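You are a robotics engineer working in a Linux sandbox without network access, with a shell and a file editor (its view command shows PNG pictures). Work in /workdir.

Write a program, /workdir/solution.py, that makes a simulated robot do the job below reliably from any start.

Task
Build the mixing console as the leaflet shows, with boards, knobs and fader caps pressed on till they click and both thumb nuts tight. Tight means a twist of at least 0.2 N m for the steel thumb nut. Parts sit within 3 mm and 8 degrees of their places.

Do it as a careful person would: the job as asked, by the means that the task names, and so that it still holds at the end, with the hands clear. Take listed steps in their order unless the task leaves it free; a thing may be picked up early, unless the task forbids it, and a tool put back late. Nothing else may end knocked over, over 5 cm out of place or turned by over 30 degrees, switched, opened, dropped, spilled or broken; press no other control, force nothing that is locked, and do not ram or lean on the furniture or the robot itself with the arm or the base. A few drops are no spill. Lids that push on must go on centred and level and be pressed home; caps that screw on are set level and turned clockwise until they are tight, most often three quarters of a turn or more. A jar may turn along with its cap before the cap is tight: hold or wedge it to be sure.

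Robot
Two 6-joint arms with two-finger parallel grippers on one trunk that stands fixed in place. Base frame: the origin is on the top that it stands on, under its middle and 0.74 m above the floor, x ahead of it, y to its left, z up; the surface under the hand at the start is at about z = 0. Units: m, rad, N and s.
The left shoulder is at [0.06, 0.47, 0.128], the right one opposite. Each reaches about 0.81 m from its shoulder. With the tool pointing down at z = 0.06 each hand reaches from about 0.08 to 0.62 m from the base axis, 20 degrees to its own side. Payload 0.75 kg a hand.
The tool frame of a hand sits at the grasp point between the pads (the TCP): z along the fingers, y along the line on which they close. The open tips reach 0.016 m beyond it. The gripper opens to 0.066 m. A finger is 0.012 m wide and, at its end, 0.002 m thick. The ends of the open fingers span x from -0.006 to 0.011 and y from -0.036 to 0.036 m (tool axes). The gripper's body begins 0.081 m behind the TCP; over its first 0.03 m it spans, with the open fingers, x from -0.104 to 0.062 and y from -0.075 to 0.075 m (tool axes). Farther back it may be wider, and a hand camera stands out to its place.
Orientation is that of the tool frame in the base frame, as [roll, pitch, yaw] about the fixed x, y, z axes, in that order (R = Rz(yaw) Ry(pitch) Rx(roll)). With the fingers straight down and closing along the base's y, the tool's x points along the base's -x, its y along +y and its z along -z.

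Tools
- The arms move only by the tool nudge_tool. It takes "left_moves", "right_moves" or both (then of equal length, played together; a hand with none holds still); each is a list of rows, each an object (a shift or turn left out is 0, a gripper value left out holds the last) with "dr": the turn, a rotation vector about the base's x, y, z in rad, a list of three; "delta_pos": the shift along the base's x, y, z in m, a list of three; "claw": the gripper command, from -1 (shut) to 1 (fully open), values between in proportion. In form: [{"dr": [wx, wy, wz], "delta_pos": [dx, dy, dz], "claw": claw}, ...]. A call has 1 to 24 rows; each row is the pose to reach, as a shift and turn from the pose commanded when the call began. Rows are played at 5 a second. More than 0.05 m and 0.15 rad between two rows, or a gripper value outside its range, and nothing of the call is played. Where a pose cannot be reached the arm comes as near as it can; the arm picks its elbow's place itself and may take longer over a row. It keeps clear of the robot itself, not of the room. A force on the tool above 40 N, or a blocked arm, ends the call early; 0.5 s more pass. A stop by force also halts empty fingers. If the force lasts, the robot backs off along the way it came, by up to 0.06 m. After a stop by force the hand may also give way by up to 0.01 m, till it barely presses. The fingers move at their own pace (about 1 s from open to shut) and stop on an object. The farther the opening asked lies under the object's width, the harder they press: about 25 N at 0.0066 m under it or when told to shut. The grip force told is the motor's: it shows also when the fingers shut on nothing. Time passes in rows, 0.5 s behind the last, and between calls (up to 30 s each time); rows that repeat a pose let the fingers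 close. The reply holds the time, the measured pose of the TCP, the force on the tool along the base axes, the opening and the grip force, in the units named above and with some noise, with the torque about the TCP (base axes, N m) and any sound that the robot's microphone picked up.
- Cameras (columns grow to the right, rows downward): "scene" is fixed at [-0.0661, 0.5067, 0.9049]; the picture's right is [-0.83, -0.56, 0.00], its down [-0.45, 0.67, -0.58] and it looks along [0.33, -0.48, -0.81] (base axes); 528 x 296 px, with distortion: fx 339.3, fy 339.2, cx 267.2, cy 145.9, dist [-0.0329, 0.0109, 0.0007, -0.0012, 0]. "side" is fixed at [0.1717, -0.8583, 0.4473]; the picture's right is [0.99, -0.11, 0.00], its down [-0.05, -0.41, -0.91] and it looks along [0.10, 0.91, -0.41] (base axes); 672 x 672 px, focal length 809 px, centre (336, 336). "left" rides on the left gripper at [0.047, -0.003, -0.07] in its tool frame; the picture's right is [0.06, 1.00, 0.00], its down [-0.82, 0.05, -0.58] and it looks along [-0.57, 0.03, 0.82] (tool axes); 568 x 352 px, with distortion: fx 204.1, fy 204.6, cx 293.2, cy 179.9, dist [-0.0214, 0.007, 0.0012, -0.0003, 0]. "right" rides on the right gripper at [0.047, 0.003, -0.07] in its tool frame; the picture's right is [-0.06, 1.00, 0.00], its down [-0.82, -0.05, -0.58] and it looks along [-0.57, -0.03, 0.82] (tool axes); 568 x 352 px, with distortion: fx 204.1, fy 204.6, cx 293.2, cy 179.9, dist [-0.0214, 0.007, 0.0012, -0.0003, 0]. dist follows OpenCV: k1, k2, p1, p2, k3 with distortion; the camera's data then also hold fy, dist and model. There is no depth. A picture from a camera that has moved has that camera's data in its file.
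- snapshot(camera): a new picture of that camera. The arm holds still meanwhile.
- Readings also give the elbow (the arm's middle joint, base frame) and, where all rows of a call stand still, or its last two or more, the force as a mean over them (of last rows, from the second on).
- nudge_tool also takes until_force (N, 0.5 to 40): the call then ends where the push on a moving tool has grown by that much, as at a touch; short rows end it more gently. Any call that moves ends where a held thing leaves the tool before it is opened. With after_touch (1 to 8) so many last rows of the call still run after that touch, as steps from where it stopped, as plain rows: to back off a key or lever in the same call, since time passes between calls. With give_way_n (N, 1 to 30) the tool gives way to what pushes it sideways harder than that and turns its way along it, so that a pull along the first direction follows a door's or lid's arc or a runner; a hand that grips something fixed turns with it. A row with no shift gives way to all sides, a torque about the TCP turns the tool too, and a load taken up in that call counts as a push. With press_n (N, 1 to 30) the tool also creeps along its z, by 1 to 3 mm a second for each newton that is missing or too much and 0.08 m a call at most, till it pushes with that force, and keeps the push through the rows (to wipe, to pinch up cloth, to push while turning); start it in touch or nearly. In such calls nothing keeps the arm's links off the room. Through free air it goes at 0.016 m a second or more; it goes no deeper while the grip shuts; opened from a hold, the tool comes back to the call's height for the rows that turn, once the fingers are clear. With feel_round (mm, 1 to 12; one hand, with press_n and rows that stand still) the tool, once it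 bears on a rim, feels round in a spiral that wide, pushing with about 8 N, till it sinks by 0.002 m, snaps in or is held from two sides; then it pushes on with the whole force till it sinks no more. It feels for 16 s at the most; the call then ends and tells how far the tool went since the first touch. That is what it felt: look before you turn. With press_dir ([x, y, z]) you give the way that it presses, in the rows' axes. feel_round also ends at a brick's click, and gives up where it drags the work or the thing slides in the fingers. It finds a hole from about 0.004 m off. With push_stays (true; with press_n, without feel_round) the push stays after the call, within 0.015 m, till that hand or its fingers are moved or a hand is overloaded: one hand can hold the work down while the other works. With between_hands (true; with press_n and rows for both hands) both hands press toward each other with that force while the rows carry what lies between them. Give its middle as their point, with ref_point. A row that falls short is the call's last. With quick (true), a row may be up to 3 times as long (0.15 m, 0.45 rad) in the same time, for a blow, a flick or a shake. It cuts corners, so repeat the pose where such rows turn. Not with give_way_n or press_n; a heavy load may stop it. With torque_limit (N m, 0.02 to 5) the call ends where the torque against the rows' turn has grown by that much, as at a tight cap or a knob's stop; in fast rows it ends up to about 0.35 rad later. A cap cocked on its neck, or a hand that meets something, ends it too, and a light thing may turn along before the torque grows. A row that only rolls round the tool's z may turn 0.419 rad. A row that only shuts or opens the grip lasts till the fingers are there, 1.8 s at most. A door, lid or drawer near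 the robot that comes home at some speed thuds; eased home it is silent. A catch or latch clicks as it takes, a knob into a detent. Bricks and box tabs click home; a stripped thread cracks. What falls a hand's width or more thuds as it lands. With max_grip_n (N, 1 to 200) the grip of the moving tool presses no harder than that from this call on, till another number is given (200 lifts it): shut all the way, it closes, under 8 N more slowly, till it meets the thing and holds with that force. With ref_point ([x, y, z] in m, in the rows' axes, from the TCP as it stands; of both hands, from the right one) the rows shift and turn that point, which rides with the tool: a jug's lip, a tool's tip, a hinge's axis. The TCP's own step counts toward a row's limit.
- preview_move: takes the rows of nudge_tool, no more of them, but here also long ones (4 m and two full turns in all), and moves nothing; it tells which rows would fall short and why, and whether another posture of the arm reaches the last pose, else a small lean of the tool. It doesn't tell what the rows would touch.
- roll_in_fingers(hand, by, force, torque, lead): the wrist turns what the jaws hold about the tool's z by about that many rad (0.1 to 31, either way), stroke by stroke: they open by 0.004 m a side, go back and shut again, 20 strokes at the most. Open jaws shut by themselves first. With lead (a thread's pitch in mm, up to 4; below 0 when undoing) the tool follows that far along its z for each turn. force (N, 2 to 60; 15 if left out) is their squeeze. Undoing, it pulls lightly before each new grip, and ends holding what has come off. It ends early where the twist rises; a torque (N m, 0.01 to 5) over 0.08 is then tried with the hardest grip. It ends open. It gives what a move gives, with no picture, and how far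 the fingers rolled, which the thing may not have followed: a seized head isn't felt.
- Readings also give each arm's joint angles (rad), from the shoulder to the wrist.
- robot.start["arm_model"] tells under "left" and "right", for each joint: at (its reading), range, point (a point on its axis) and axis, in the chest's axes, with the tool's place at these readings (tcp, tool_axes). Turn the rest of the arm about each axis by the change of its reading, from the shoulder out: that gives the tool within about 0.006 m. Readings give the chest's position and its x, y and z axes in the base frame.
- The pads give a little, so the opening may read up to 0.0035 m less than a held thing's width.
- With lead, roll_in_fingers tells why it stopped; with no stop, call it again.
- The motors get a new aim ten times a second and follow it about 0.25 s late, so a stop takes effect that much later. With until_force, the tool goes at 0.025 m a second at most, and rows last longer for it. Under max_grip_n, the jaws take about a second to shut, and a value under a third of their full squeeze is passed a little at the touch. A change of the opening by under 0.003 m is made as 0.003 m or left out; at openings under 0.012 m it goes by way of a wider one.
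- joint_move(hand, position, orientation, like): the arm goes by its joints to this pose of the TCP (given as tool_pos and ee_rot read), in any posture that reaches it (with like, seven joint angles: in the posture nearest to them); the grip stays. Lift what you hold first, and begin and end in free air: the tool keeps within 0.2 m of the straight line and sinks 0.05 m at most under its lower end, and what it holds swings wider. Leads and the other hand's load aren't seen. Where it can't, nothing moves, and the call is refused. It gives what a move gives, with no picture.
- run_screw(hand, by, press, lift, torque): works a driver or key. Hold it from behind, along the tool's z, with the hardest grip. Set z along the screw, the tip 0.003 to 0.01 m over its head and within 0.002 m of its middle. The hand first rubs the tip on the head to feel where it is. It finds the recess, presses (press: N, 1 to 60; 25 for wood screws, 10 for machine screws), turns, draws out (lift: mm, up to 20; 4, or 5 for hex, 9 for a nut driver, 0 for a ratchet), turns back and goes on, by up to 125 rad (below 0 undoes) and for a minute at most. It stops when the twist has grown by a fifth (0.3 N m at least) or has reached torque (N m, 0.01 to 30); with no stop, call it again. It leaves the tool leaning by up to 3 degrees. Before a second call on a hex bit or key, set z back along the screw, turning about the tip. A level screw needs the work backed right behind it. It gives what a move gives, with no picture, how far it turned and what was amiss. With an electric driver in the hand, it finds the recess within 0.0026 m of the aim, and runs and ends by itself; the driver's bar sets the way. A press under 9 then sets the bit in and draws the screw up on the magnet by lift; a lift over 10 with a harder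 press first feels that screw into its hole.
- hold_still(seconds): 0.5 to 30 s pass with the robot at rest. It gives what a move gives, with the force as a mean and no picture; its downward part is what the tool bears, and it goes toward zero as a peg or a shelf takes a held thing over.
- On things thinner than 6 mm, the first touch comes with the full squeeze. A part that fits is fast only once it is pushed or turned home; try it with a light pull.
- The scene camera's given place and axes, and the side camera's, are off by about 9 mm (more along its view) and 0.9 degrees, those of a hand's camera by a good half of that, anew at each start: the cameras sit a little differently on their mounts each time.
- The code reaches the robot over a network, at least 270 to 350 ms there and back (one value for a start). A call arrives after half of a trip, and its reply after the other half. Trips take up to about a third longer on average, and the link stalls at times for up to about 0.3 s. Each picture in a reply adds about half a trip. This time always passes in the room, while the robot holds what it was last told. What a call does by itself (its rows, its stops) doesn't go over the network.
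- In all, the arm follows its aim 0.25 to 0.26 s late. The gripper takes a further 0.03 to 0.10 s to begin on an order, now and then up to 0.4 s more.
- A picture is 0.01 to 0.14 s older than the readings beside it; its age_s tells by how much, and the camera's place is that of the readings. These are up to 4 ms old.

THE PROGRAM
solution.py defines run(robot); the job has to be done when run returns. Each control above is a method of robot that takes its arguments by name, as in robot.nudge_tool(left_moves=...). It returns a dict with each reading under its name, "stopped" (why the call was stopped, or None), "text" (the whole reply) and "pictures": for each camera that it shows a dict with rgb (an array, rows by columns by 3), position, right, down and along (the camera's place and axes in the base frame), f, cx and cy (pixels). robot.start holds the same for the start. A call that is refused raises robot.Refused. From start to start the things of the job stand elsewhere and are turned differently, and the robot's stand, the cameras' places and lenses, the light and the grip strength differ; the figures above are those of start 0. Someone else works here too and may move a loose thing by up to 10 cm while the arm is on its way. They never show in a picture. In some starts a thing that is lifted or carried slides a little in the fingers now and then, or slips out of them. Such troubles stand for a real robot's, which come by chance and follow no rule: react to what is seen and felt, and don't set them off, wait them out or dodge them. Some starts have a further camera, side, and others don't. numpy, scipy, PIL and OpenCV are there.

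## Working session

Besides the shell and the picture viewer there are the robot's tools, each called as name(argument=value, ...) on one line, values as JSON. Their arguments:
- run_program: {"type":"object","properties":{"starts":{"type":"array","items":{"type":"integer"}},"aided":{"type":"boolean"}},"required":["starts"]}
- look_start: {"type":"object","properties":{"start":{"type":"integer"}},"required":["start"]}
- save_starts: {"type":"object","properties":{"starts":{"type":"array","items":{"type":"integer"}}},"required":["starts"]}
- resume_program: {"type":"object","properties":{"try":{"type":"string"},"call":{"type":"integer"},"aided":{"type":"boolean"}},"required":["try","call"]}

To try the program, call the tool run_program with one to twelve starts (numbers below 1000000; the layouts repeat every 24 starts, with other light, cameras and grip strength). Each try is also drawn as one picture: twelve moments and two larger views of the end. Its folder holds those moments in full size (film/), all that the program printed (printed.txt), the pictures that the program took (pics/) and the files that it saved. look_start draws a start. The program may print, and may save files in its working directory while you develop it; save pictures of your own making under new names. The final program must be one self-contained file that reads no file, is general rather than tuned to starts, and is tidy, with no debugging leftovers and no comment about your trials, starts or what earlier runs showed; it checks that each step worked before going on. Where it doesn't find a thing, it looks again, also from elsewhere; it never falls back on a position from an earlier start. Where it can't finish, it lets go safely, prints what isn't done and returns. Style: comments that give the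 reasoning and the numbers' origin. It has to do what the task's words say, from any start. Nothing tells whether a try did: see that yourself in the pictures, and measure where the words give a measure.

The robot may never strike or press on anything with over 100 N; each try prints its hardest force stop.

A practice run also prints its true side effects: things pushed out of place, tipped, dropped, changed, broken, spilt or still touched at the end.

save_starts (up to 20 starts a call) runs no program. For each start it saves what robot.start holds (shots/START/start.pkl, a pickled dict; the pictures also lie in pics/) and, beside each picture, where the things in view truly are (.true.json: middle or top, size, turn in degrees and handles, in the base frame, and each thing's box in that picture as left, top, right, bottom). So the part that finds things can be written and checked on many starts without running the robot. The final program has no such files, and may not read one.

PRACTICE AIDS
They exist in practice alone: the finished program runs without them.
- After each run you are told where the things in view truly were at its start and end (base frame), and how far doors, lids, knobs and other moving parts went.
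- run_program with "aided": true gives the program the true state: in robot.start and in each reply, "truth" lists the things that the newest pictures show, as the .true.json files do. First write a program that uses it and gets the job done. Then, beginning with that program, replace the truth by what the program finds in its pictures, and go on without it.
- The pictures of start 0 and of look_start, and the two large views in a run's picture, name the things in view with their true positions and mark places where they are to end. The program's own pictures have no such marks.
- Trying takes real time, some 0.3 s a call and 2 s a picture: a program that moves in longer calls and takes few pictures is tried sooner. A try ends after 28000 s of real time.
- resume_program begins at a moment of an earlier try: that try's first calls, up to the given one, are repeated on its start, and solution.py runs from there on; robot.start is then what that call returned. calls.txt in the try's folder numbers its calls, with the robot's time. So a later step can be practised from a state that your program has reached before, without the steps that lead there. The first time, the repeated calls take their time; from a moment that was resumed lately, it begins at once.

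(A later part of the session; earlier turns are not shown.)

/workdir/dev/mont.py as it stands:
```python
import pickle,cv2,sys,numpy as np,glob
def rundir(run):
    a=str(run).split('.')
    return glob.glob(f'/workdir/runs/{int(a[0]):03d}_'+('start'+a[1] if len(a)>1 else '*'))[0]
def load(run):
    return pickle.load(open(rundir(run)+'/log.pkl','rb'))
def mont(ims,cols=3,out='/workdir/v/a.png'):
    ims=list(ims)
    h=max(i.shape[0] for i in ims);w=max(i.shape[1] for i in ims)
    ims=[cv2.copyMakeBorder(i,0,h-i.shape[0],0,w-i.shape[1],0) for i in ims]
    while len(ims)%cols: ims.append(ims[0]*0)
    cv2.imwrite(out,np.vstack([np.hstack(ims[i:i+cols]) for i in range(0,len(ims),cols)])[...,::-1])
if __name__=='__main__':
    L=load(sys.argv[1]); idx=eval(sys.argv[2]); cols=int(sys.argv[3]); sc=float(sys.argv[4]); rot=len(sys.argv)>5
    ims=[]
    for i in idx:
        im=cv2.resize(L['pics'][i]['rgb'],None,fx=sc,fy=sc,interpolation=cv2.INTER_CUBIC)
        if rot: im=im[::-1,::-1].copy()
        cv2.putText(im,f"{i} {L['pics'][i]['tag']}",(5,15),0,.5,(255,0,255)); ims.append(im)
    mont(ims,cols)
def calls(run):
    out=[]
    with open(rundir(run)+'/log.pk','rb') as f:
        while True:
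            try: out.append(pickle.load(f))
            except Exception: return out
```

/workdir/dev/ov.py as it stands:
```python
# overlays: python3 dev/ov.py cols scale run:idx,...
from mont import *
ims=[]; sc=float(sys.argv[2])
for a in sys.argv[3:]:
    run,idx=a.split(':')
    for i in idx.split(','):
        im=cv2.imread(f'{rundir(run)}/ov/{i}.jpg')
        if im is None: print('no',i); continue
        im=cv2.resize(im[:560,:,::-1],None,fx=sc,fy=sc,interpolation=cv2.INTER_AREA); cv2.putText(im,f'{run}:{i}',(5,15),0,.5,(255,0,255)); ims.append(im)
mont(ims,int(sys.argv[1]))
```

```bash
cd /workdir; W=160 ./nt 21.57 545 549; W=160 ./nt 21.62 66 70;  W=160 ./nt 21.62 71 80 "found"; W=160 ./nt 21.63 663 672; cd dev; python3 ov.py 3 0.45 21.57:546,549 21.62:70,230 21.63:668,671
```

```text
546 look case 0.80/364 0.4; leaflet 1.00/71 1.0; knob 1.00/81 1.1; knob 1.00/60 0.9;
549 look knob 0.00/62 0.0;
549 SETBACK the knob isn't under the hand
549 PLAN knob 0.02 left open 32.0 grip 0.0 margin 0.45 0.5 None
67 look red board 1.00/247 0.4; yellow board 0.92/211 0.3;
67 way round red board 1.0 0.59
70 look red board 0.00/389 0.1;
70 SETBACK the red board isn't under the hand
70 SEARCH [13.3 -23.4 0.] 0.27 True ['red board']
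78 CHECK found red board est [67.1 -195.1 16.] true-est [-6.1 0.1 -0.] yaw -131.15 -131.0 tilt 0.0 0
663 settle [0.1 -0.2 0. 0. 0.4 3.4]
664 settle [0.2 -0.2 0. 0.1 1. 2.3]
665 settle [-0.2 -0.1 0.1 -0.3 -0.2 0.4]
666 shut 13.3
666 CHECK shut green cap est [410. -14.4 6.2] true-est [-2. -0.6 0.8] yaw 116.86 -63.0 tilt 0.0 0
668 look green cap 0.53/57 1.0;
668 inhand cap [-0.2 -0. -0.1 -0.6 -0. -0.2] [-1.6 -0.1 2.] 13.3
668 CHECK held green cap est [409.8 -14.9 34.8] true-est [-1.8 -0.1 0.2] yaw 116.92 -63.0 tilt 0.2 0
668 SETBACK the green cap isn't in the fingers as it should be
669 PUT DOWN green cap [410. -14.4]
672 look case 0.76/244 0.8; green cap 0.64/53 1.2;
no 671[ WARN:0@0.053] global loadsave.cpp:275 findDecoder imread_('/workdir/runs/021_start63/ov/671.jpg'): can't open/read file: check file path/integrity
```

View /workdir/v/a.png

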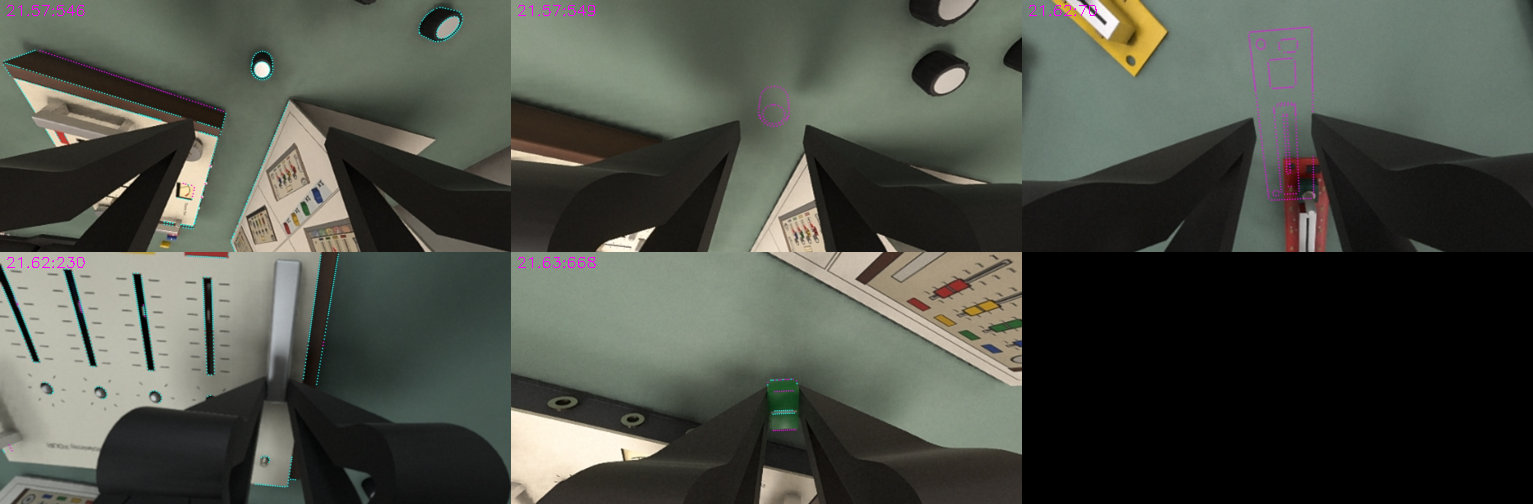

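```bash
cd /workdir && ls && wc -l src/*.py && cat mk mkrel && cat src/a_geom.py src/b_shape.py src/c_parts.py
```

```text
__pycache__
cfg.json
dev
lay.py
mk
mkrel
mockall
nt
old
pics
runs
shots
solution.py
src
start0
states.txt
truth_tab.py
v
   102 src/a_geom.py
   120 src/b_shape.py
    88 src/c_parts.py
   223 src/d_view.py
    45 src/e_fingers.py
    38 src/f_arm.py
   123 src/g_belief.py
   258 src/h_motion.py
   152 src/i_spot.py
   197 src/j_sight.py
   223 src/k_plan.py
   185 src/l_work.py
   255 src/m_job.py
  2009 total
#!/bin/bash
# dev build; optional JSON config
cd /workdir; (echo 'import os; os.environ["OMP_NUM_THREADS"] = os.environ["OPENBLAS_NUM_THREADS"] = "1"'; cat src/[a-y]_*.py dev/dbg.py) > solution.py; echo "${1:-{\}}" > cfg.json; python3 -m py_compile solution.py
#!/bin/bash
# clean build
cd /workdir; cat src/[a-y]_*.py | grep -v '#DEV$' | sed 's/^#REL//' > solution.py; python3 -m py_compile solution.py; wc -l solution.py
import collections
import itertools

import cv2
import numpy as np
from scipy.spatial.transform import Rotation

MM = 1e-3
DEG = np.pi / 180
HANDS = ("left", "right")
UP = np.array([0.0, 0.0, 1.0])


# ---------------------------------------------------------------------------
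# Poses. A pose is a 4x4 matrix; a small change of pose is a 6-vector: a
# rotation vector, then a shift.
# ---------------------------------------------------------------------------

def turn(vector):
    return Rotation.from_rotvec(vector).as_matrix()


def turn_of(matrix):
    return Rotation.from_matrix(matrix).as_rotvec()


def pose(place=(0, 0, 0), axes=None, yaw=0.0):
    result = np.eye(4)
    result[:3, :3] = turn(UP * yaw) if axes is None else axes
    result[:3, 3] = place
    return result


def inverse(frame):
    return pose(-frame[:3, :3].T @ frame[:3, 3], frame[:3, :3].T)


def apply(frame, points):
    return np.asarray(points, float) @ frame[:3, :3].T + frame[:3, 3]


def twist(change):
    return pose(change[3:], turn(change[:3]))


def twist_of(frame):
    return np.r_[turn_of(frame[:3, :3]), frame[:3, 3]]


def adjoint(frame):
    """Takes a small change given in the frame's own axes to its parent's."""
    result = np.zeros((6, 6))
    result[:3, :3] = result[3:, 3:] = frame[:3, :3]
    result[3:, :3] = np.cross(frame[:3, 3], frame[:3, :3].T).T
    return result


def carried(covariance, frame):
    """Takes the covariance of such a change to the parent's axes."""
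    return adjoint(frame) @ covariance @ adjoint(frame).T


def step_between(start, end):
    """The turn and shift, along the room's axes, that take one pose to another."""
    return np.r_[turn_of(end[:3, :3] @ start[:3, :3].T), end[:3, 3] - start[:3, 3]]


def stepped(frame, step):
    return pose(frame[:3, 3] + step[3:], turn(step[:3]) @ frame[:3, :3])


def raised(frame, height):
    return pose(frame[:3, 3] + UP * height, frame[:3, :3])


def yaw_of(frame):
    return np.arctan2(frame[1, 0] - frame[0, 1], frame[0, 0] + frame[1, 1])


def tilt_of(frame):
    return np.arccos(np.clip(frame[2, 2], -1, 1))


def wrap(angle, period=2 * np.pi):
    return (angle + period / 2) % period - period / 2


def norm(vectors):
    return np.linalg.norm(vectors, axis=-1)


def grid(low, high, step):
    """Points on the table, centred between two corners."""
    lines = [(a + b) / 2 + step * (np.arange(int((b - a) / step) + 1) - int((b - a) / step) / 2)
             for a, b in zip(low[:2], high[:2])]
    return np.stack(np.meshgrid(*lines, [0.0], indexing="ij"), axis=-1)[:, :, 0]


def spread(degrees, millimetres):
    """Covariance of a pose from its deviations (one number, or one for each axis)."""
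    return np.diag(np.r_[np.ones(3) * degrees * DEG, np.ones(3) * millimetres * MM] ** 2)


# ---------------------------------------------------------------------------
# Shapes: upright boxes and cylinders with a colour for top and sides.
# ---------------------------------------------------------------------------

def box(x, y, width, depth, foot, top, colour, side=None, traced=True, is_round=False):
    """A solid in mm. One that isn't traced only hides what lies behind it."""
    if side is None:
        side = 0.5 * np.array(colour)  # the light comes from above
    return ((x, y, (foot + top) / 2), (width / 2, depth / 2, (top - foot) / 2),
            is_round, colour, side, traced)


def cylinder(x, y, diameter, foot, top, colour, side=None, traced=True):
    return box(x, y, diameter, diameter, foot, top, colour, side, traced, True)


def patch(x, y, width, depth, level, colour, traced=True):
    """A print or a hole: a solid too thin to have sides."""
    return box(x, y, width, depth, level, level + 0.02, colour, colour, traced)


def disc(x, y, diameter, level, colour, traced=True):
    return cylinder(x, y, diameter, level, level + 0.02, colour, colour, traced)


class Shape:
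    def __init__(self, solids, shiny=False, gloss=None):
        self.solids = solids
        self.gloss = gloss  # the colour that the lamp's glare washes out
        self.shiny = shiny  # bright in the open, but dark where it mirrors the hand
        middle, half, self.round, self.top, self.side, self.traced = (
            np.array(column) for column in zip(*solids))
        self.middle, self.half = middle * MM, half * MM
        self.low = (self.middle - self.half).min(axis=0)
        self.high = (self.middle + self.half).max(axis=0)
        self.centre = (self.low + self.high) / 2
        self.radius = norm(self.high - self.centre)
        self.corners = np.array(list(itertools.product(*zip(self.low, self.high))))
        self.fixed_edges = self._join(
            edge for index in np.flatnonzero(self.traced) for edge in self._rims(index))
        # Points all over it, for keeping the hands clear.
        skin = [edge[0][::4] for index in np.flatnonzero(self.half[:, 2] > 0.1 * MM) for edge in self._rims(index)]
        skin += [grid(middle - half, middle + half, 0.015).reshape(-1, 3) + UP * (middle + half)
                 for middle, half in zip(self.middle[~self.round], self.half[~self.round])]
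        self.skin = np.vstack(skin)

    def joined(self, other, place):
        """This shape with another at a place in it. A shiny one's colours are too unsure to trace."""
        return Shape(self.solids + [(middle + place / MM, *rest, traced and not other.shiny)
                                    for middle, *rest, traced in other.solids])

    @staticmethod
    def _join(edges):
        return [np.concatenate(column) for column in zip(*edges)]

    @staticmethod
    def _line(index, middle, along, half):
        """Points 1 mm apart, their directions, their solid, their number on the edge."""
        count = max(1, int(2 * half / MM) - 1)
        steps = np.arange(count) - (count - 1) / 2
        return (middle + np.outer(steps * MM, along), np.tile(along, (count, 1)),
                np.full(count, index), np.arange(count))

    def _rims(self, index):
        middle, half, axes = self.middle[index], self.half[index], np.eye(3)
        levels = (1, -1) if half[2] > 0.1 * MM else (1,)
        for level in levels:
            centre = middle + UP * level * half[2]
            if self.round[index]:
                count = int(2 * np.pi * half[0] / MM)
                angle = np.arange(count) * 2 * np.pi / count
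                out = np.c_[np.cos(angle), np.sin(angle), np.zeros(count)]
                yield centre + out * half[0], np.cross(UP, out), np.full(count, index), np.arange(count)
                continue
            for axis, sign in itertools.product((0, 1), (1, -1)):
                yield self._line(index, centre + sign * half * axes[1 - axis], axes[axis], half[axis])
        if not self.round[index] and half[2] > 2 * MM:
            for signs in itertools.product((1, -1), (1, -1), (0,)):
                yield self._line(index, middle + half * signs, UP, half[2])

    def edges(self, eye):
        """All edges, with the cylinders' outlines as they lie when seen from the eye."""
        edges = [self.fixed_edges]
        for index in np.flatnonzero(self.traced & self.round & (self.half[:, 2] > 2 * MM)):
            away, radius = (eye - self.middle[index])[:2], self.half[index, 0]
            if norm(away) > radius:
                for sign in (1, -1):
                    angle = np.arctan2(away[1], away[0]) + sign * np.arccos(radius / norm(away))
                    middle = self.middle[index] + radius * np.array([np.cos(angle), np.sin(angle), 0])
                    edges.append(self._line(index, middle, UP, self.half[index, 2]))
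        return self._join(edges)

    def cast(self, eye, rays):
        """For each ray the multiple of it at which it meets the shape, and the colour there."""
        depth, colour = np.full(len(rays), np.inf), np.zeros((len(rays), 3))
        rays = np.where(np.abs(rays) < 1e-9, 1e-9, rays)
        offset = self.middle - eye
        # Only a ray that meets a solid's bounding sphere gets the exact test.
        along = (rays / norm(rays)[:, None]) @ offset.T
        ray, solid = np.nonzero(along ** 2 > norm(offset) ** 2 - norm(self.half) ** 2)
        if not len(ray):
            return depth, colour
        way, offset, half = rays[ray], offset[solid], self.half[solid]
        enter, leave = offset / way - half / np.abs(way), offset / way + half / np.abs(way)
        wall_in, wall_out = enter[:, :2].max(axis=1), leave[:, :2].min(axis=1)
        flat = (way[:, :2] ** 2).sum(axis=1)
        nearest = (way[:, :2] * offset[:, :2]).sum(axis=1) / flat
        chord = nearest ** 2 - ((offset[:, :2] ** 2).sum(axis=1) - half[:, 0] ** 2) / flat
        chord = np.sign(chord) * np.sqrt(np.abs(chord))
        wall_in = np.where(self.round[solid], nearest - chord, wall_in)
        wall_out = np.where(self.round[solid], nearest + chord, wall_out)
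        first = np.maximum(wall_in, enter[:, 2])
        hits = np.flatnonzero((first <= np.minimum(wall_out, leave[:, 2])) & (first > 0))
        hits = hits[np.argsort(-first[hits])]  # the nearest hit is written last
        on_top = (enter[hits, 2] >= wall_in[hits]) & (way[hits, 2] < 0)
        depth[ray[hits]] = first[hits]
        colour[ray[hits]] = np.where(on_top[:, None], self.top[solid[hits]], self.side[solid[hits]])
        return depth, colour



# ---------------------------------------------------------------------------
# The kit, measured from close pictures (mm). Each part has its origin under
# its middle, x to the right and y towards the back of the finished console.
# ---------------------------------------------------------------------------

COLOURS = {"red": (195, 55, 50), "yellow": (225, 185, 45), "green": (45, 135, 65), "blue": (50, 90, 185)}
LANES = dict(zip(COLOURS, (-60, -20, 20, 60)))  # the leaflet's order, from the left
STUDS = ((100, -58), (-100, 58))
HANDLES = ((103, 28), (-103, -28))
BLACK, WHITE, STEEL, SLATE = (35, 35, 35), (235, 235, 230), (190, 190, 190), (62, 62, 68)
FLOOR, BOARD_LEVEL, PLATE_LEVEL = 6, 12, 28  # the heights in the case at which parts rest
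PIN_TOP, LEVER_TOP, SHAFT_TOP, STUD_TOP = 21, 30, 32, 48
BOARD_Y, METER_Y = -18, 58  # in the case
LEVER_Y, SHAFT_Y = -22, 32  # on a board


def case_shape():
    solids = [box(0, 0, 244, 163, 0, FLOOR, SLATE, traced=False)]
    for name, x in LANES.items():
        solids += [patch(x, BOARD_Y, 26.3, 72.3, 6.3, COLOURS[name]), box(x, -1, 19.7, 5.9, 6.3, 11.5, (55, 55, 55))]
        for y in (BOARD_Y - 48, BOARD_Y + 48):
            solids += [cylinder(x + side, y, 8, FLOOR, BOARD_LEVEL, (200, 160, 65), (60, 45, 20)) for side in (11, -11)]
            solids.append(cylinder(x - 11, y, 4, BOARD_LEVEL, PIN_TOP, (90, 80, 70), (70, 55, 40), False))
    frame = dict(foot=FLOOR, top=11.7, colour=(55, 55, 55), side=(20, 20, 20))
    for side, stud in zip((1, -1), STUDS):
        solids += [box(side * 126.9, 0, 11.4, 167.2, 0, 30.2, (120, 85, 70), (50, 35, 25)),
                   box(0, side * 81, 242, 2.9, 0, PLATE_LEVEL, SLATE),
                   cylinder(*stud, 6, PLATE_LEVEL, STUD_TOP - 1, STEEL, (150, 145, 135), False),
                   cylinder(*stud, 13, FLOOR, PLATE_LEVEL, (170, 165, 155), (55, 55, 52)),
                   box(side * 26.1, METER_Y, 2.9, 37, **frame)]
        solids += [box(side * 15, METER_Y + y, 21, 2.9, **frame) for y in (17, -17)]
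    solids.append(cylinder(-99, -50, 33, FLOOR, 22, (175, 100, 50), (70, 35, 15), False))
    solids += [cylinder(99, y, 13.6, FLOOR, 24.6, (55, 60, 115), (20, 20, 50)) for y in (35, 56)]
    return Shape(solids)


def plate_shape():
    hole = (75, 90, 82)
    solids = [box(0, 0, 240.2, 165.2, 0, 2, (215, 210, 190)), patch(0, METER_Y, 41.9, 23.9, 2, hole)]
    for name, x in LANES.items():
        solids += [patch(x, -31, 5, 53.8, 2, hole), disc(x, BOARD_Y + SHAFT_Y, 8.8, 2, hole),
                   patch(x, -71, 23.9, 7.9, 2, COLOURS[name])]
    for stud, (x, y) in zip(STUDS, HANDLES):
        # The polished handles mirror what is round them, so their edges aren't used.
        solids += [disc(*stud, 7, 2, hole), box(x, y, 10.5, 64, 16.5, 27, STEEL, (140, 138, 128), False)]
        solids += [box(x, y + end, 8, 8, 2, 16.5, STEEL, (140, 138, 128), False) for end in (27, -27)]
    return Shape(solids)


def board_shape(colour):
    return Shape([box(0, 0, 34, 108, 0, 1.6, colour),
                  disc(-11, 48, 4.8, 1.6, (95, 115, 100)), disc(-11, -48, 4.8, 1.6, (95, 115, 100)),
                  box(0, -13, 12, 58, 1.6, 12.6, (215, 215, 215), 0.6 * np.array(colour) + 20),
                  patch(0, -13, 2, 50, 12.6, BLACK),
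                  box(0, LEVER_Y, 1.7, 8, 12.6, LEVER_TOP - 0.7, STEEL, (110, 108, 90)),
                  box(0, SHAFT_Y, 13.7, 13.7, 1.6, 12.4, (45, 80, 65)),
                  cylinder(0, SHAFT_Y, 6, 12.4, SHAFT_TOP, STEEL, (150, 150, 145), False),
                  box(4, 46, 9.8, 5.8, 1.6, 3.6, (50, 50, 50))], gloss=colour)


def meter_shape():
    return Shape([box(0, 0, 48, 29.8, 0, 21.1, (50, 48, 48)), patch(0, 2.3, 42.9, 20.2, 21.1, (240, 230, 185)),
                  patch(11, 5, 8, 3, 21.12, COLOURS["red"], False)])


def cap_shape(colour):
    return Shape([box(0, 0, 13.8, 21.9, 0, 12.5, colour, 0.62 * np.array(colour) - 12),
                  patch(0, 0, 12.3, 1.8, 12.5, WHITE)], gloss=colour)


def knob_shape():
    return Shape([cylinder(0, 0, 18, 0, 14.8, BLACK, (28, 28, 28)), cylinder(0, 0, 16.4, 14.8, 17, BLACK, BLACK),
                  disc(0, 0, 12.8, 17, (175, 175, 175))])


def nut_shape():
    return Shape([cylinder(0, 0, 24.2, 4, 14, (205, 203, 200), (80, 90, 82)),
                  cylinder(0, 0, 16, 0, 4, STEEL, (50, 60, 50), False), disc(0, 0, 6.2, 14, BLACK)], shiny=True)


def leaflet_shape():
    """An A3 card. Only its lower part is traced: the rest is seen against the wall."""
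    return Shape([box(0, 148.5, 420, 297, -2, 0, WHITE, WHITE, False), patch(0, 50, 420, 100, 0, WHITE)])


LEAFLET_REST = pose([0, -0.04, 0.004], turn([60 * DEG, 0, 0]))  # it leans back on its easel
```

```bash
cd /workdir && cat src/f_arm.py src/g_belief.py src/h_motion.py
```

```text
# ---------------------------------------------------------------------------
# The arm's geometry, from its arm_model with all joints at zero: it then
# points straight up. Joints: waist, shoulder, elbow, forearm, wrist, roll.
# ---------------------------------------------------------------------------

UPPER_ARM = np.array([0.0595, 0.0, 0.3])
FOREARM, WRIST_TO_TOOL = 0.3, 0.2
JOINT_AXES = np.eye(3)[[2, 1, 1, 2, 1, 2]]
JOINT_LINKS = np.array([[0, 0, 0], UPPER_ARM, [0, 0, 0], UP * FOREARM, [0, 0, 0], UP * WRIST_TO_TOOL])
JOINT_LOW = np.array([-3.054, -1.815, 0.035, -3.054, -1.833, -3.054])
JOINT_HIGH = np.array([3.054, 1.222, 3.107, 3.054, 2.199, 3.054])


def forward(angles):
    """The tool's pose from the shoulder, and how each joint moves it (a column each, in the tool's axes)."""
    frame, screws = np.eye(4), []
    for axis, link, turned in zip(JOINT_AXES, JOINT_LINKS, turn(JOINT_AXES * np.c_[angles])):
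        way = frame[:3, :3] @ axis
        screws.append(np.r_[way, np.cross(frame[:3, 3], way)])
        frame = frame @ pose(turned @ link, turned)
    return frame, adjoint(inverse(frame)) @ np.array(screws).T


def backward(tool):
    """Joint angles for a tool pose (elbow up, wrist bent down), or None if it is too far."""
    wrist = apply(tool, -UP * WRIST_TO_TOOL)
    span, upper = norm(wrist), norm(UPPER_ARM)
    if not 0.12 < span < upper + FOREARM:
        return None
    slope = np.arctan2(norm(wrist[:2]), wrist[2])
    first = slope - np.arccos((span ** 2 + upper ** 2 - FOREARM ** 2) / (2 * span * upper))
    second = slope + np.arccos((span ** 2 + FOREARM ** 2 - upper ** 2) / (2 * span * FOREARM))
    waist, lift = np.arctan2(wrist[1], wrist[0]), first - np.arctan2(UPPER_ARM[0], UPPER_ARM[2])
    rest = (turn(UP * waist) @ turn([0, second, 0])).T @ tool[:3, :3]
    return np.array([waist, lift, second - lift, np.arctan2(rest[1, 2], rest[0, 2]),
                     np.arccos(np.clip(rest[2, 2], -1, 1)), np.arctan2(rest[2, 1], -rest[2, 0])])


# ---------------------------------------------------------------------------
# What is known of all poses: one Kalman filter over a tree of frames. The
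# arms' own errors are in it too, so each picture of a part corrects both.
# ---------------------------------------------------------------------------

class Belief:
    def __init__(self):
        self.nodes, self.covariance = [], np.zeros((0, 0))

    def add(self, node):
        self.nodes.append(node)
        self.covariance = np.pad(self.covariance, (0, 6))
        return slice(len(self.covariance) - 6, len(self.covariance))

    def relate(self, node, viewer):
        """A node's pose in another's frame (None: the room's), and its slopes by all unknowns."""
        frame, slopes = node.locate()
        if viewer is not None:
            origin, own = viewer.locate()
            frame = inverse(origin) @ frame
            slopes = slopes - adjoint(inverse(frame)) @ own
        return frame, slopes

    def expect(self, node, viewer):
        frame, slopes = self.relate(node, viewer)
        return frame, slopes @ self.covariance @ slopes.T

    def learn(self, node, viewer, fit):
        """Takes in a fitted pose. The second round mends what the first got wrong by being linear."""
        total = np.zeros(len(self.covariance))
        for _ in range(2):
            frame, slopes = self.relate(node, viewer)
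            cross = self.covariance @ slopes.T
            doubt = slopes @ cross + fit.inexact
            gain = cross @ np.linalg.inv(np.eye(6) + fit.information @ doubt)
            miss = twist_of(inverse(fit.frame) @ frame) - slopes @ total
            change = gain @ (fit.pull - fit.information @ miss) - total
            for other in self.nodes:
                other.correct(change[other.slot])
            total += change
        self.covariance -= gain @ fit.information @ cross.T
        self.covariance = (self.covariance + self.covariance.T) / 2


class Node:
    """A frame with an uncertain pose in its parent's frame (None: the room's)."""

    def __init__(self, belief, frame, covariance, parent=None):
        self.belief, self.slot = belief, belief.add(self)
        self.reset(frame, covariance, parent)

    def reset(self, frame, covariance, parent=None):
        self.frame, self.parent = frame, parent
        self.belief.covariance[self.slot] = self.belief.covariance[:, self.slot] = 0
        self.loosen(covariance)

    def loosen(self, covariance):
        self.belief.covariance[self.slot, self.slot] += covariance

    def hang_on(self, parent):
        """Changes the parent, but neither the pose in the room nor what is known of it."""
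        self.frame, slopes = self.belief.relate(self, parent)
        self.parent, covariance = parent, self.belief.covariance
        covariance[self.slot] = slopes @ covariance
        covariance[:, self.slot] = covariance @ slopes.T

    def correct(self, change):
        self.frame = self.frame @ twist(change)

    def own_slopes(self):
        return np.eye(6)

    def locate(self):
        if self.parent is None:
            origin, slopes = np.eye(4), np.zeros((6, len(self.belief.covariance)))
        else:
            origin, slopes = self.parent.locate()
            slopes = adjoint(inverse(self.frame)) @ slopes
        slopes[:, self.slot] += self.own_slopes()
        return origin @ self.frame, slopes

    @property
    def pose(self):
        return self.frame if self.parent is None else self.parent.pose @ self.frame


class Joints(Node):
    """From shoulder to tool. Its unknowns are the errors of the six joint readings."""

    def __init__(self, belief, parent):
        # The tool is 2 to 6 degrees off its reading, and most of that is in the wrist.
        super().__init__(belief, np.eye(4), np.diag(np.array([1.1, 0.8, 0.8, 2.5, 1.8, 3.2]) * DEG) ** 2, parent)
        self.errors = np.array([0, 0.5, 0, 0, 0, 0]) * DEG  # the shoulder gives under the arm's weight
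        self.turn_to(np.zeros(6))

    def turn_to(self, readings):
        self.readings = readings
        self.frame, self.screws = forward(readings + self.errors)

    def correct(self, change):
        self.errors = self.errors + change
        self.turn_to(self.readings)

    def own_slopes(self):
        return self.screws


class Flex(Node):
    """What the joint errors leave unexplained. It holds only near where it was seen."""

    SIZE = spread([0.25, 0.25, 0.25], 0.55)

    def __init__(self, belief, parent):
        super().__init__(belief, np.eye(4), self.SIZE, parent)

    def fade(self, way):
        kept = np.exp(-(way + MM) / 0.1)
        self.frame = twist(kept * twist_of(self.frame))
        self.belief.covariance[self.slot] *= kept
        self.belief.covariance[:, self.slot] *= kept
        self.loosen((1 - kept ** 2) * self.SIZE)


# ---------------------------------------------------------------------------
# Moving an arm. Each joint is a spring between its aim and where it is, with
# friction. So the arm keeps count of its aims, and the rows of a call are the
# steps from the old aims' pose to the new ones'.
# ---------------------------------------------------------------------------

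# The hand cameras' nominal mounts, from the robot's description.
MOUNTS = {"left": twist(np.array([-0.4894, -0.4620, 1.4603, 0.0472, -0.0028, -0.0701])),
          "right": twist(np.array([-0.4686, -0.4978, 1.5754, 0.0472, 0.0028, -0.0701]))}
DOWN = np.diag([-1.0, 1.0, -1.0])  # fingers down, camera on the robot's side
FULL_OPENING, TIP = 0.066, 0.0165  # the tips reach this far beyond the TCP
STIFFNESS = np.array([240, 220, 400, 60, 150, 10])  # N m a rad, from motor torque against lag
LAG_SCATTER = np.array([3, 12, 7, 3, 4, 4]) * 1e-3  # where friction leaves each joint (rad)
MIRROR = {"left": np.array([-1, 1, 1, -1, 1, -1]), "right": np.ones(6)}  # the signs of the joint readings


def sag(angles):
    """How far (rad) the joints hang below their aims under the arm's weight."""
    return np.array([0, 47 * norm(forward(angles)[0][:2, 3]), 5.5, 0, 0, 0]) * 1e-3


def slack(angles):
    """How far an aim has to lead its joint to make it slide. The shoulder's grows with its load."""
    return np.array([2.5, 8 + 25 * norm(forward(angles)[0][:2, 3]), 6.5, 3, 3.7, 3.5]) * 1e-3


def way_between(start, end, count):
    """Joint angles along a way of the tool that curves round the shoulder, or None if it leaves the reach."""
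    ends = [forward(angles)[0][:3, 3] for angles in (start, end)]
    way = []
    for (out, bearing, up), angles in zip(np.linspace(*[(np.hypot(x, y), np.arctan2(y, x), z) for x, y, z in ends], count + 1),
                                          np.linspace(start, end, count + 1)):
        # Turning as the joints would keeps the wrist's roll within its range.
        way.append(backward(pose(turn(UP * bearing) @ [out, 0, up], forward(angles)[0][:3, :3])))
    return None if any(angles is None for angles in way) else np.array(way)


def fits_rows(aims):
    poses = [forward(aim)[0] for aim in aims]
    steps = np.array([step_between(*pair) for pair in zip(poses, poses[1:])])
    return norm(steps[:, :3]).max() < 0.14 and norm(steps[:, 3:]).max() < 0.048


class Setback(Exception):
    """A step didn't work, and has to be begun again."""


class Link:
    """Makes the robot's calls, and hands each reply to both arms."""

    def __init__(self, robot):
        self.robot, self.arms, self.clicks = robot, [], 0

    def call(self, name, **arguments):
        try:
            reply = getattr(self.robot, name)(**arguments)
        except self.robot.Refused as refusal:
            raise Setback(f"{name} was refused: {refusal}")
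        self.clicks += any(sound in str(reply.get("heard")) for sound in ("snap", "click"))
        if "time_s" in reply:
            for arm in self.arms:
                arm.take_reply(reply)
        return reply


class Arm:
    def __init__(self, link, belief, hand):
        self.link, self.hand, start = link, hand, link.robot.start
        self.shoulder = np.add(start["arm_model"][hand]["point"][1], start["chest position"])
        self.base = Node(belief, pose(self.shoulder), spread([0.35, 0.35, 0.05], [4, 4, 2]))
        self.joints = Joints(belief, self.base)
        self.tool = Flex(belief, self.joints)
        self.camera = Node(belief, MOUNTS[hand], spread(0.4, [3, 3, 7]), self.tool)
        self.picture_offsets, self.held = [], None
        link.arms.append(self)
        self.take_reply(start)
        self.forget_aims()

    # Readings

    def take_reply(self, reply):
        self.angles = np.delete(reply[f"{self.hand}_joint angles"], 2) * MIRROR[self.hand]  # the third is no joint
        axes = Rotation.from_euler("xyz", reply[f"{self.hand}_ee_rot"]).as_matrix()
        self.take_reading(pose(reply[f"{self.hand}_tool_pos"] - self.shoulder, axes))
        self.opening = reply[f"{self.hand}_opening"]
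        self.twist = -axes[:, 2] @ reply[f"{self.hand}_ft_torque"]  # against a clockwise roll
        self.force = np.array(reply.get(f"{self.hand}_mean force", reply[f"{self.hand}_force"]))  #DEV

    def take_reading(self, reading):
        """Finds the joint angles that agree best with a read pose and with the read angles."""
        before, self.reading = self.joints.frame, reading
        frame, screws = forward(self.angles)
        weights = np.repeat([1, 4.5], 3)  # all angles scatter by 0.55 mrad, the place by 0.12 mm
        slopes, miss = screws * weights[:, None], twist_of(inverse(frame) @ reading) * weights
        self.joints.turn_to(self.angles + np.linalg.solve(np.eye(6) + slopes.T @ slopes, slopes.T @ miss))
        moved = twist_of(inverse(before) @ self.joints.frame)
        if norm(moved) > 0.003:
            self.tool.fade(norm(moved[3:]) + 0.1 * norm(moved[:3]))

    def take_picture(self, picture):
        """The arm creeps between calls, so its pose is read anew from the camera's place.

        That place differs from the arm's own readings by a small steady offset.
        """
        axes = Rotation.from_matrix(np.array([picture["right"], picture["down"], picture["along"]]).T)
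        read = pose(picture["position"] - self.shoulder, axes.as_matrix()) @ inverse(MOUNTS[self.hand])
        self.picture_offsets.append(step_between(read, self.reading))
        self.take_reading(stepped(read, np.median(self.picture_offsets, axis=0)))
        self.tool.fade(0)
        return View(picture)

    def forget_aims(self):
        """At the start, and after a stop, the robot aims at where the arm is."""
        self.aims, self.trust = self.joints.readings - sag(self.joints.readings), 0
        self.mend_aims()

    def mend_aims(self):
        """In free air the joints rest near their aims, which tells by what steady offset the count is wrong."""
        frame, screws = forward(self.aims)
        by_offset = np.linalg.inv(np.vstack([screws[:3], frame[:3, :3] @ screws[3:]]))
        slopes = by_offset / LAG_SCATTER[:, None]
        lag = (self.joints.readings - sag(self.aims) - self.aims) / LAG_SCATTER
        self.trust = 0.92 * self.trust + slopes.T @ slopes
        self.aims = self.aims + by_offset @ np.linalg.solve(self.trust, slopes.T @ np.clip(lag, -5, 5))

    # Reach

    def angles_for(self, goal):
        """The joint readings at which the tool truly is at goal, or None."""
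        angles = backward(inverse(self.base.frame) @ goal @ inverse(self.tool.frame))
        return None if angles is None else angles - self.joints.errors

    def margin(self, goal):
        """How far (rad) the joints stay from their ends and from a straight elbow or wrist."""
        angles = self.angles_for(goal)
        if angles is None:
            return -1.0
        # Near its foot the upper arm leans back. A wall may stand right beside the foot, so
        # it mustn't lean out sideways beyond the foot's rim.
        inward = -np.sin(angles[0]) * np.sign(self.shoulder[1])
        outward = (0.02 - UPPER_ARM[2] * np.sin(min(angles[1], 0))) * inward + 0.045 * abs(np.cos(angles[0]))
        return min((angles - JOINT_LOW).min(), (JOINT_HIGH - angles).min(), angles[2] - 0.45, angles[4] - 0.3,
                   7 * (0.113 - outward))

    def within_reach(self, goal, margin=0.0):
        """The goal, or a pose a little nearer or farther if the arm would be too straight or too bent."""
        out = (goal[:3, 3] - self.shoulder) * [1, 1, 0]
        for shift in sorted(np.arange(-40, 41) * 2.5 * MM, key=abs):
            other = pose(goal[:3, 3] + shift * out / norm(out), goal[:3, :3])
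            if self.margin(other) > margin:
                return other
        return goal

    def turns_to(self, goal):
        angles = self.angles_for(goal)
        if angles is None:
            raise Setback(f"a pose is out of the {self.hand} arm's reach")
        return angles - self.joints.readings

    # Moves

    def send(self, steps, opening=None, **options):
        """One call, with a row for each step. Tells why it was stopped, if it was."""
        rows = [{"dr": step[:3].tolist(), "delta_pos": step[3:].tolist()} for step in steps]
        if opening is not None:
            rows[0]["claw"] = float(np.clip(2 * opening / FULL_OPENING - 1, -1, 1))
        reply = self.link.call("nudge_tool", **{f"{self.hand}_moves": rows}, **options)
        trail(self, reply)  #DEV
        stop = reply["stopped"] or next((reply[key] for key in reply if "out of reach" in key), None)
        if stop:
            self.forget_aims()
        return stop

    def play(self, aims, opening=None):
        """Plays a row for each set of aims, less than half a turn in each call."""
        for first in range(0, len(aims), 22):
            start, some = forward(self.aims)[0], aims[first:first + 22]
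            self.aims = some[-1]
            stop = self.send([step_between(start, forward(aim)[0]) for aim in some], opening)
            if stop:
                raise Setback(f"the {self.hand} arm stopped: {stop}")

    def roll(self, angle, pace, opening, **options):
        """Sets the fingers, then turns the last joint alone. Tells whether a torque limit ended that."""
        axis = forward(self.aims)[0][:3, 2]
        angles = np.linspace(0, angle, int(abs(angle) / pace) + 2)
        self.aims = self.aims + np.eye(6)[5] * angle
        stop = self.send([np.r_[axis * part, 0, 0, 0] for part in angles], opening, **options)
        note("  ROLL", angle, self.joints.readings[5], "lag", (self.aims - self.joints.readings)[5] * 1e3, "twist", self.twist, self.force, self.opening * 1e3, self.tool.pose[:3, 3] * 1e3)  #DEV
        if stop and "torque" not in stop:
            raise Setback(f"the {self.hand} arm stopped: {stop}")
        return bool(stop)

    def turn_joints(self, turns, pace, opening=None, free=True):
        """The aims lead each joint by its slack, and end with no lead, so that nothing creeps on."""
        start = self.joints.readings
        whole = step_between(forward(start)[0], forward(start + turns)[0])
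        for count in itertools.count(1 + int(max(norm(whole[3:]) / pace, norm(whole[:3]) / 0.13))):
            way = way_between(start, start + turns, count)
            if way is None or count > 100:
                raise Setback(f"a way is out of the {self.hand} arm's reach")
            signs = np.clip(np.diff(way, axis=0) * count / 0.0008, -1, 1)
            rest = way - [sag(angles) for angles in way]
            aims = rest + np.vstack([signs, signs[-1]]) * [slack(angles) for angles in way]
            aims = [*aims, *[aims[-1]] * (1 if pace < 0.005 else 2), rest[-1]]
            if fits_rows([self.aims] + aims):
                break
        self.play(aims, opening)
        DBG.moves.append((DBG.n, self.hand, start, turns, pace, free, self.aims, self.joints.readings))  #DEV
        if free:
            self.mend_aims()

    def move(self, goal, pace=0.035, opening=None, free=True):
        """Goes straight to goal at pace metres a row."""
        self.turn_joints(self.turns_to(goal), pace, opening, free)

    def miss(self, goal, point):
        """The turn and shift from where a point (in the tool's frame) is to where goal puts it."""
        return step_between(self.tool.pose @ pose(point), goal @ pose(point))

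    def creep(self, step, point, free=True):
        """A small, exact move of such a point, at the cost of a slight lean.

        Waist and elbow stay as they are: they stick and jump, and on long levers.
        """
        screws = np.kron(np.eye(2), self.tool.pose[:3, :3]) @ adjoint(inverse(pose(point))) @ self.joints.screws
        turns, used = np.zeros(6), [1, 3, 4, 5]
        turns[used] = np.linalg.solve(screws[2:, used], step[2:])
        self.turn_joints(turns, 0.0025, free=free)

    def settle(self, goal, point, tolerance, lever=0.02):
        """Brings a point, and all within lever of it, to goal; the height needn't be as exact."""
        for _ in range(5):
            miss = self.miss(goal, point)
            note("   settle", miss * U)  #DEV
            miss[5] *= abs(miss[5]) > 1.2 * MM
            if norm(np.r_[miss[2] * lever, miss[3:]]) < tolerance:
                return
            if norm(miss[3:5]) > 4 * MM or abs(miss[5]) > 0.02:
                self.move(goal, 0.004)
            else:
                self.creep(miss, point)
        if norm(self.miss(goal, point)[3:]) > 4 * MM:
            raise Setback(f"the {self.hand} hand doesn't get where it is sent")

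    def bear(self, force, point):
        """Presses a point that is in touch straight down with some newtons."""
        push = self.tool.pose[:3, :3].T @ -UP * force
        give = self.joints.screws.T @ np.r_[np.cross(point, push), push] / STIFFNESS
        aims = self.joints.readings - sag(self.aims) + give
        count = 1 + int(np.abs(aims - self.aims).max() / 0.012)
        # The joints' friction takes about a second to pass the force on.
        self.play([*np.linspace(self.aims, aims, count + 1)[1:], *[aims] * (4 if force else 2)])

    def set_opening(self, opening):
        self.play([self.aims], opening)
```

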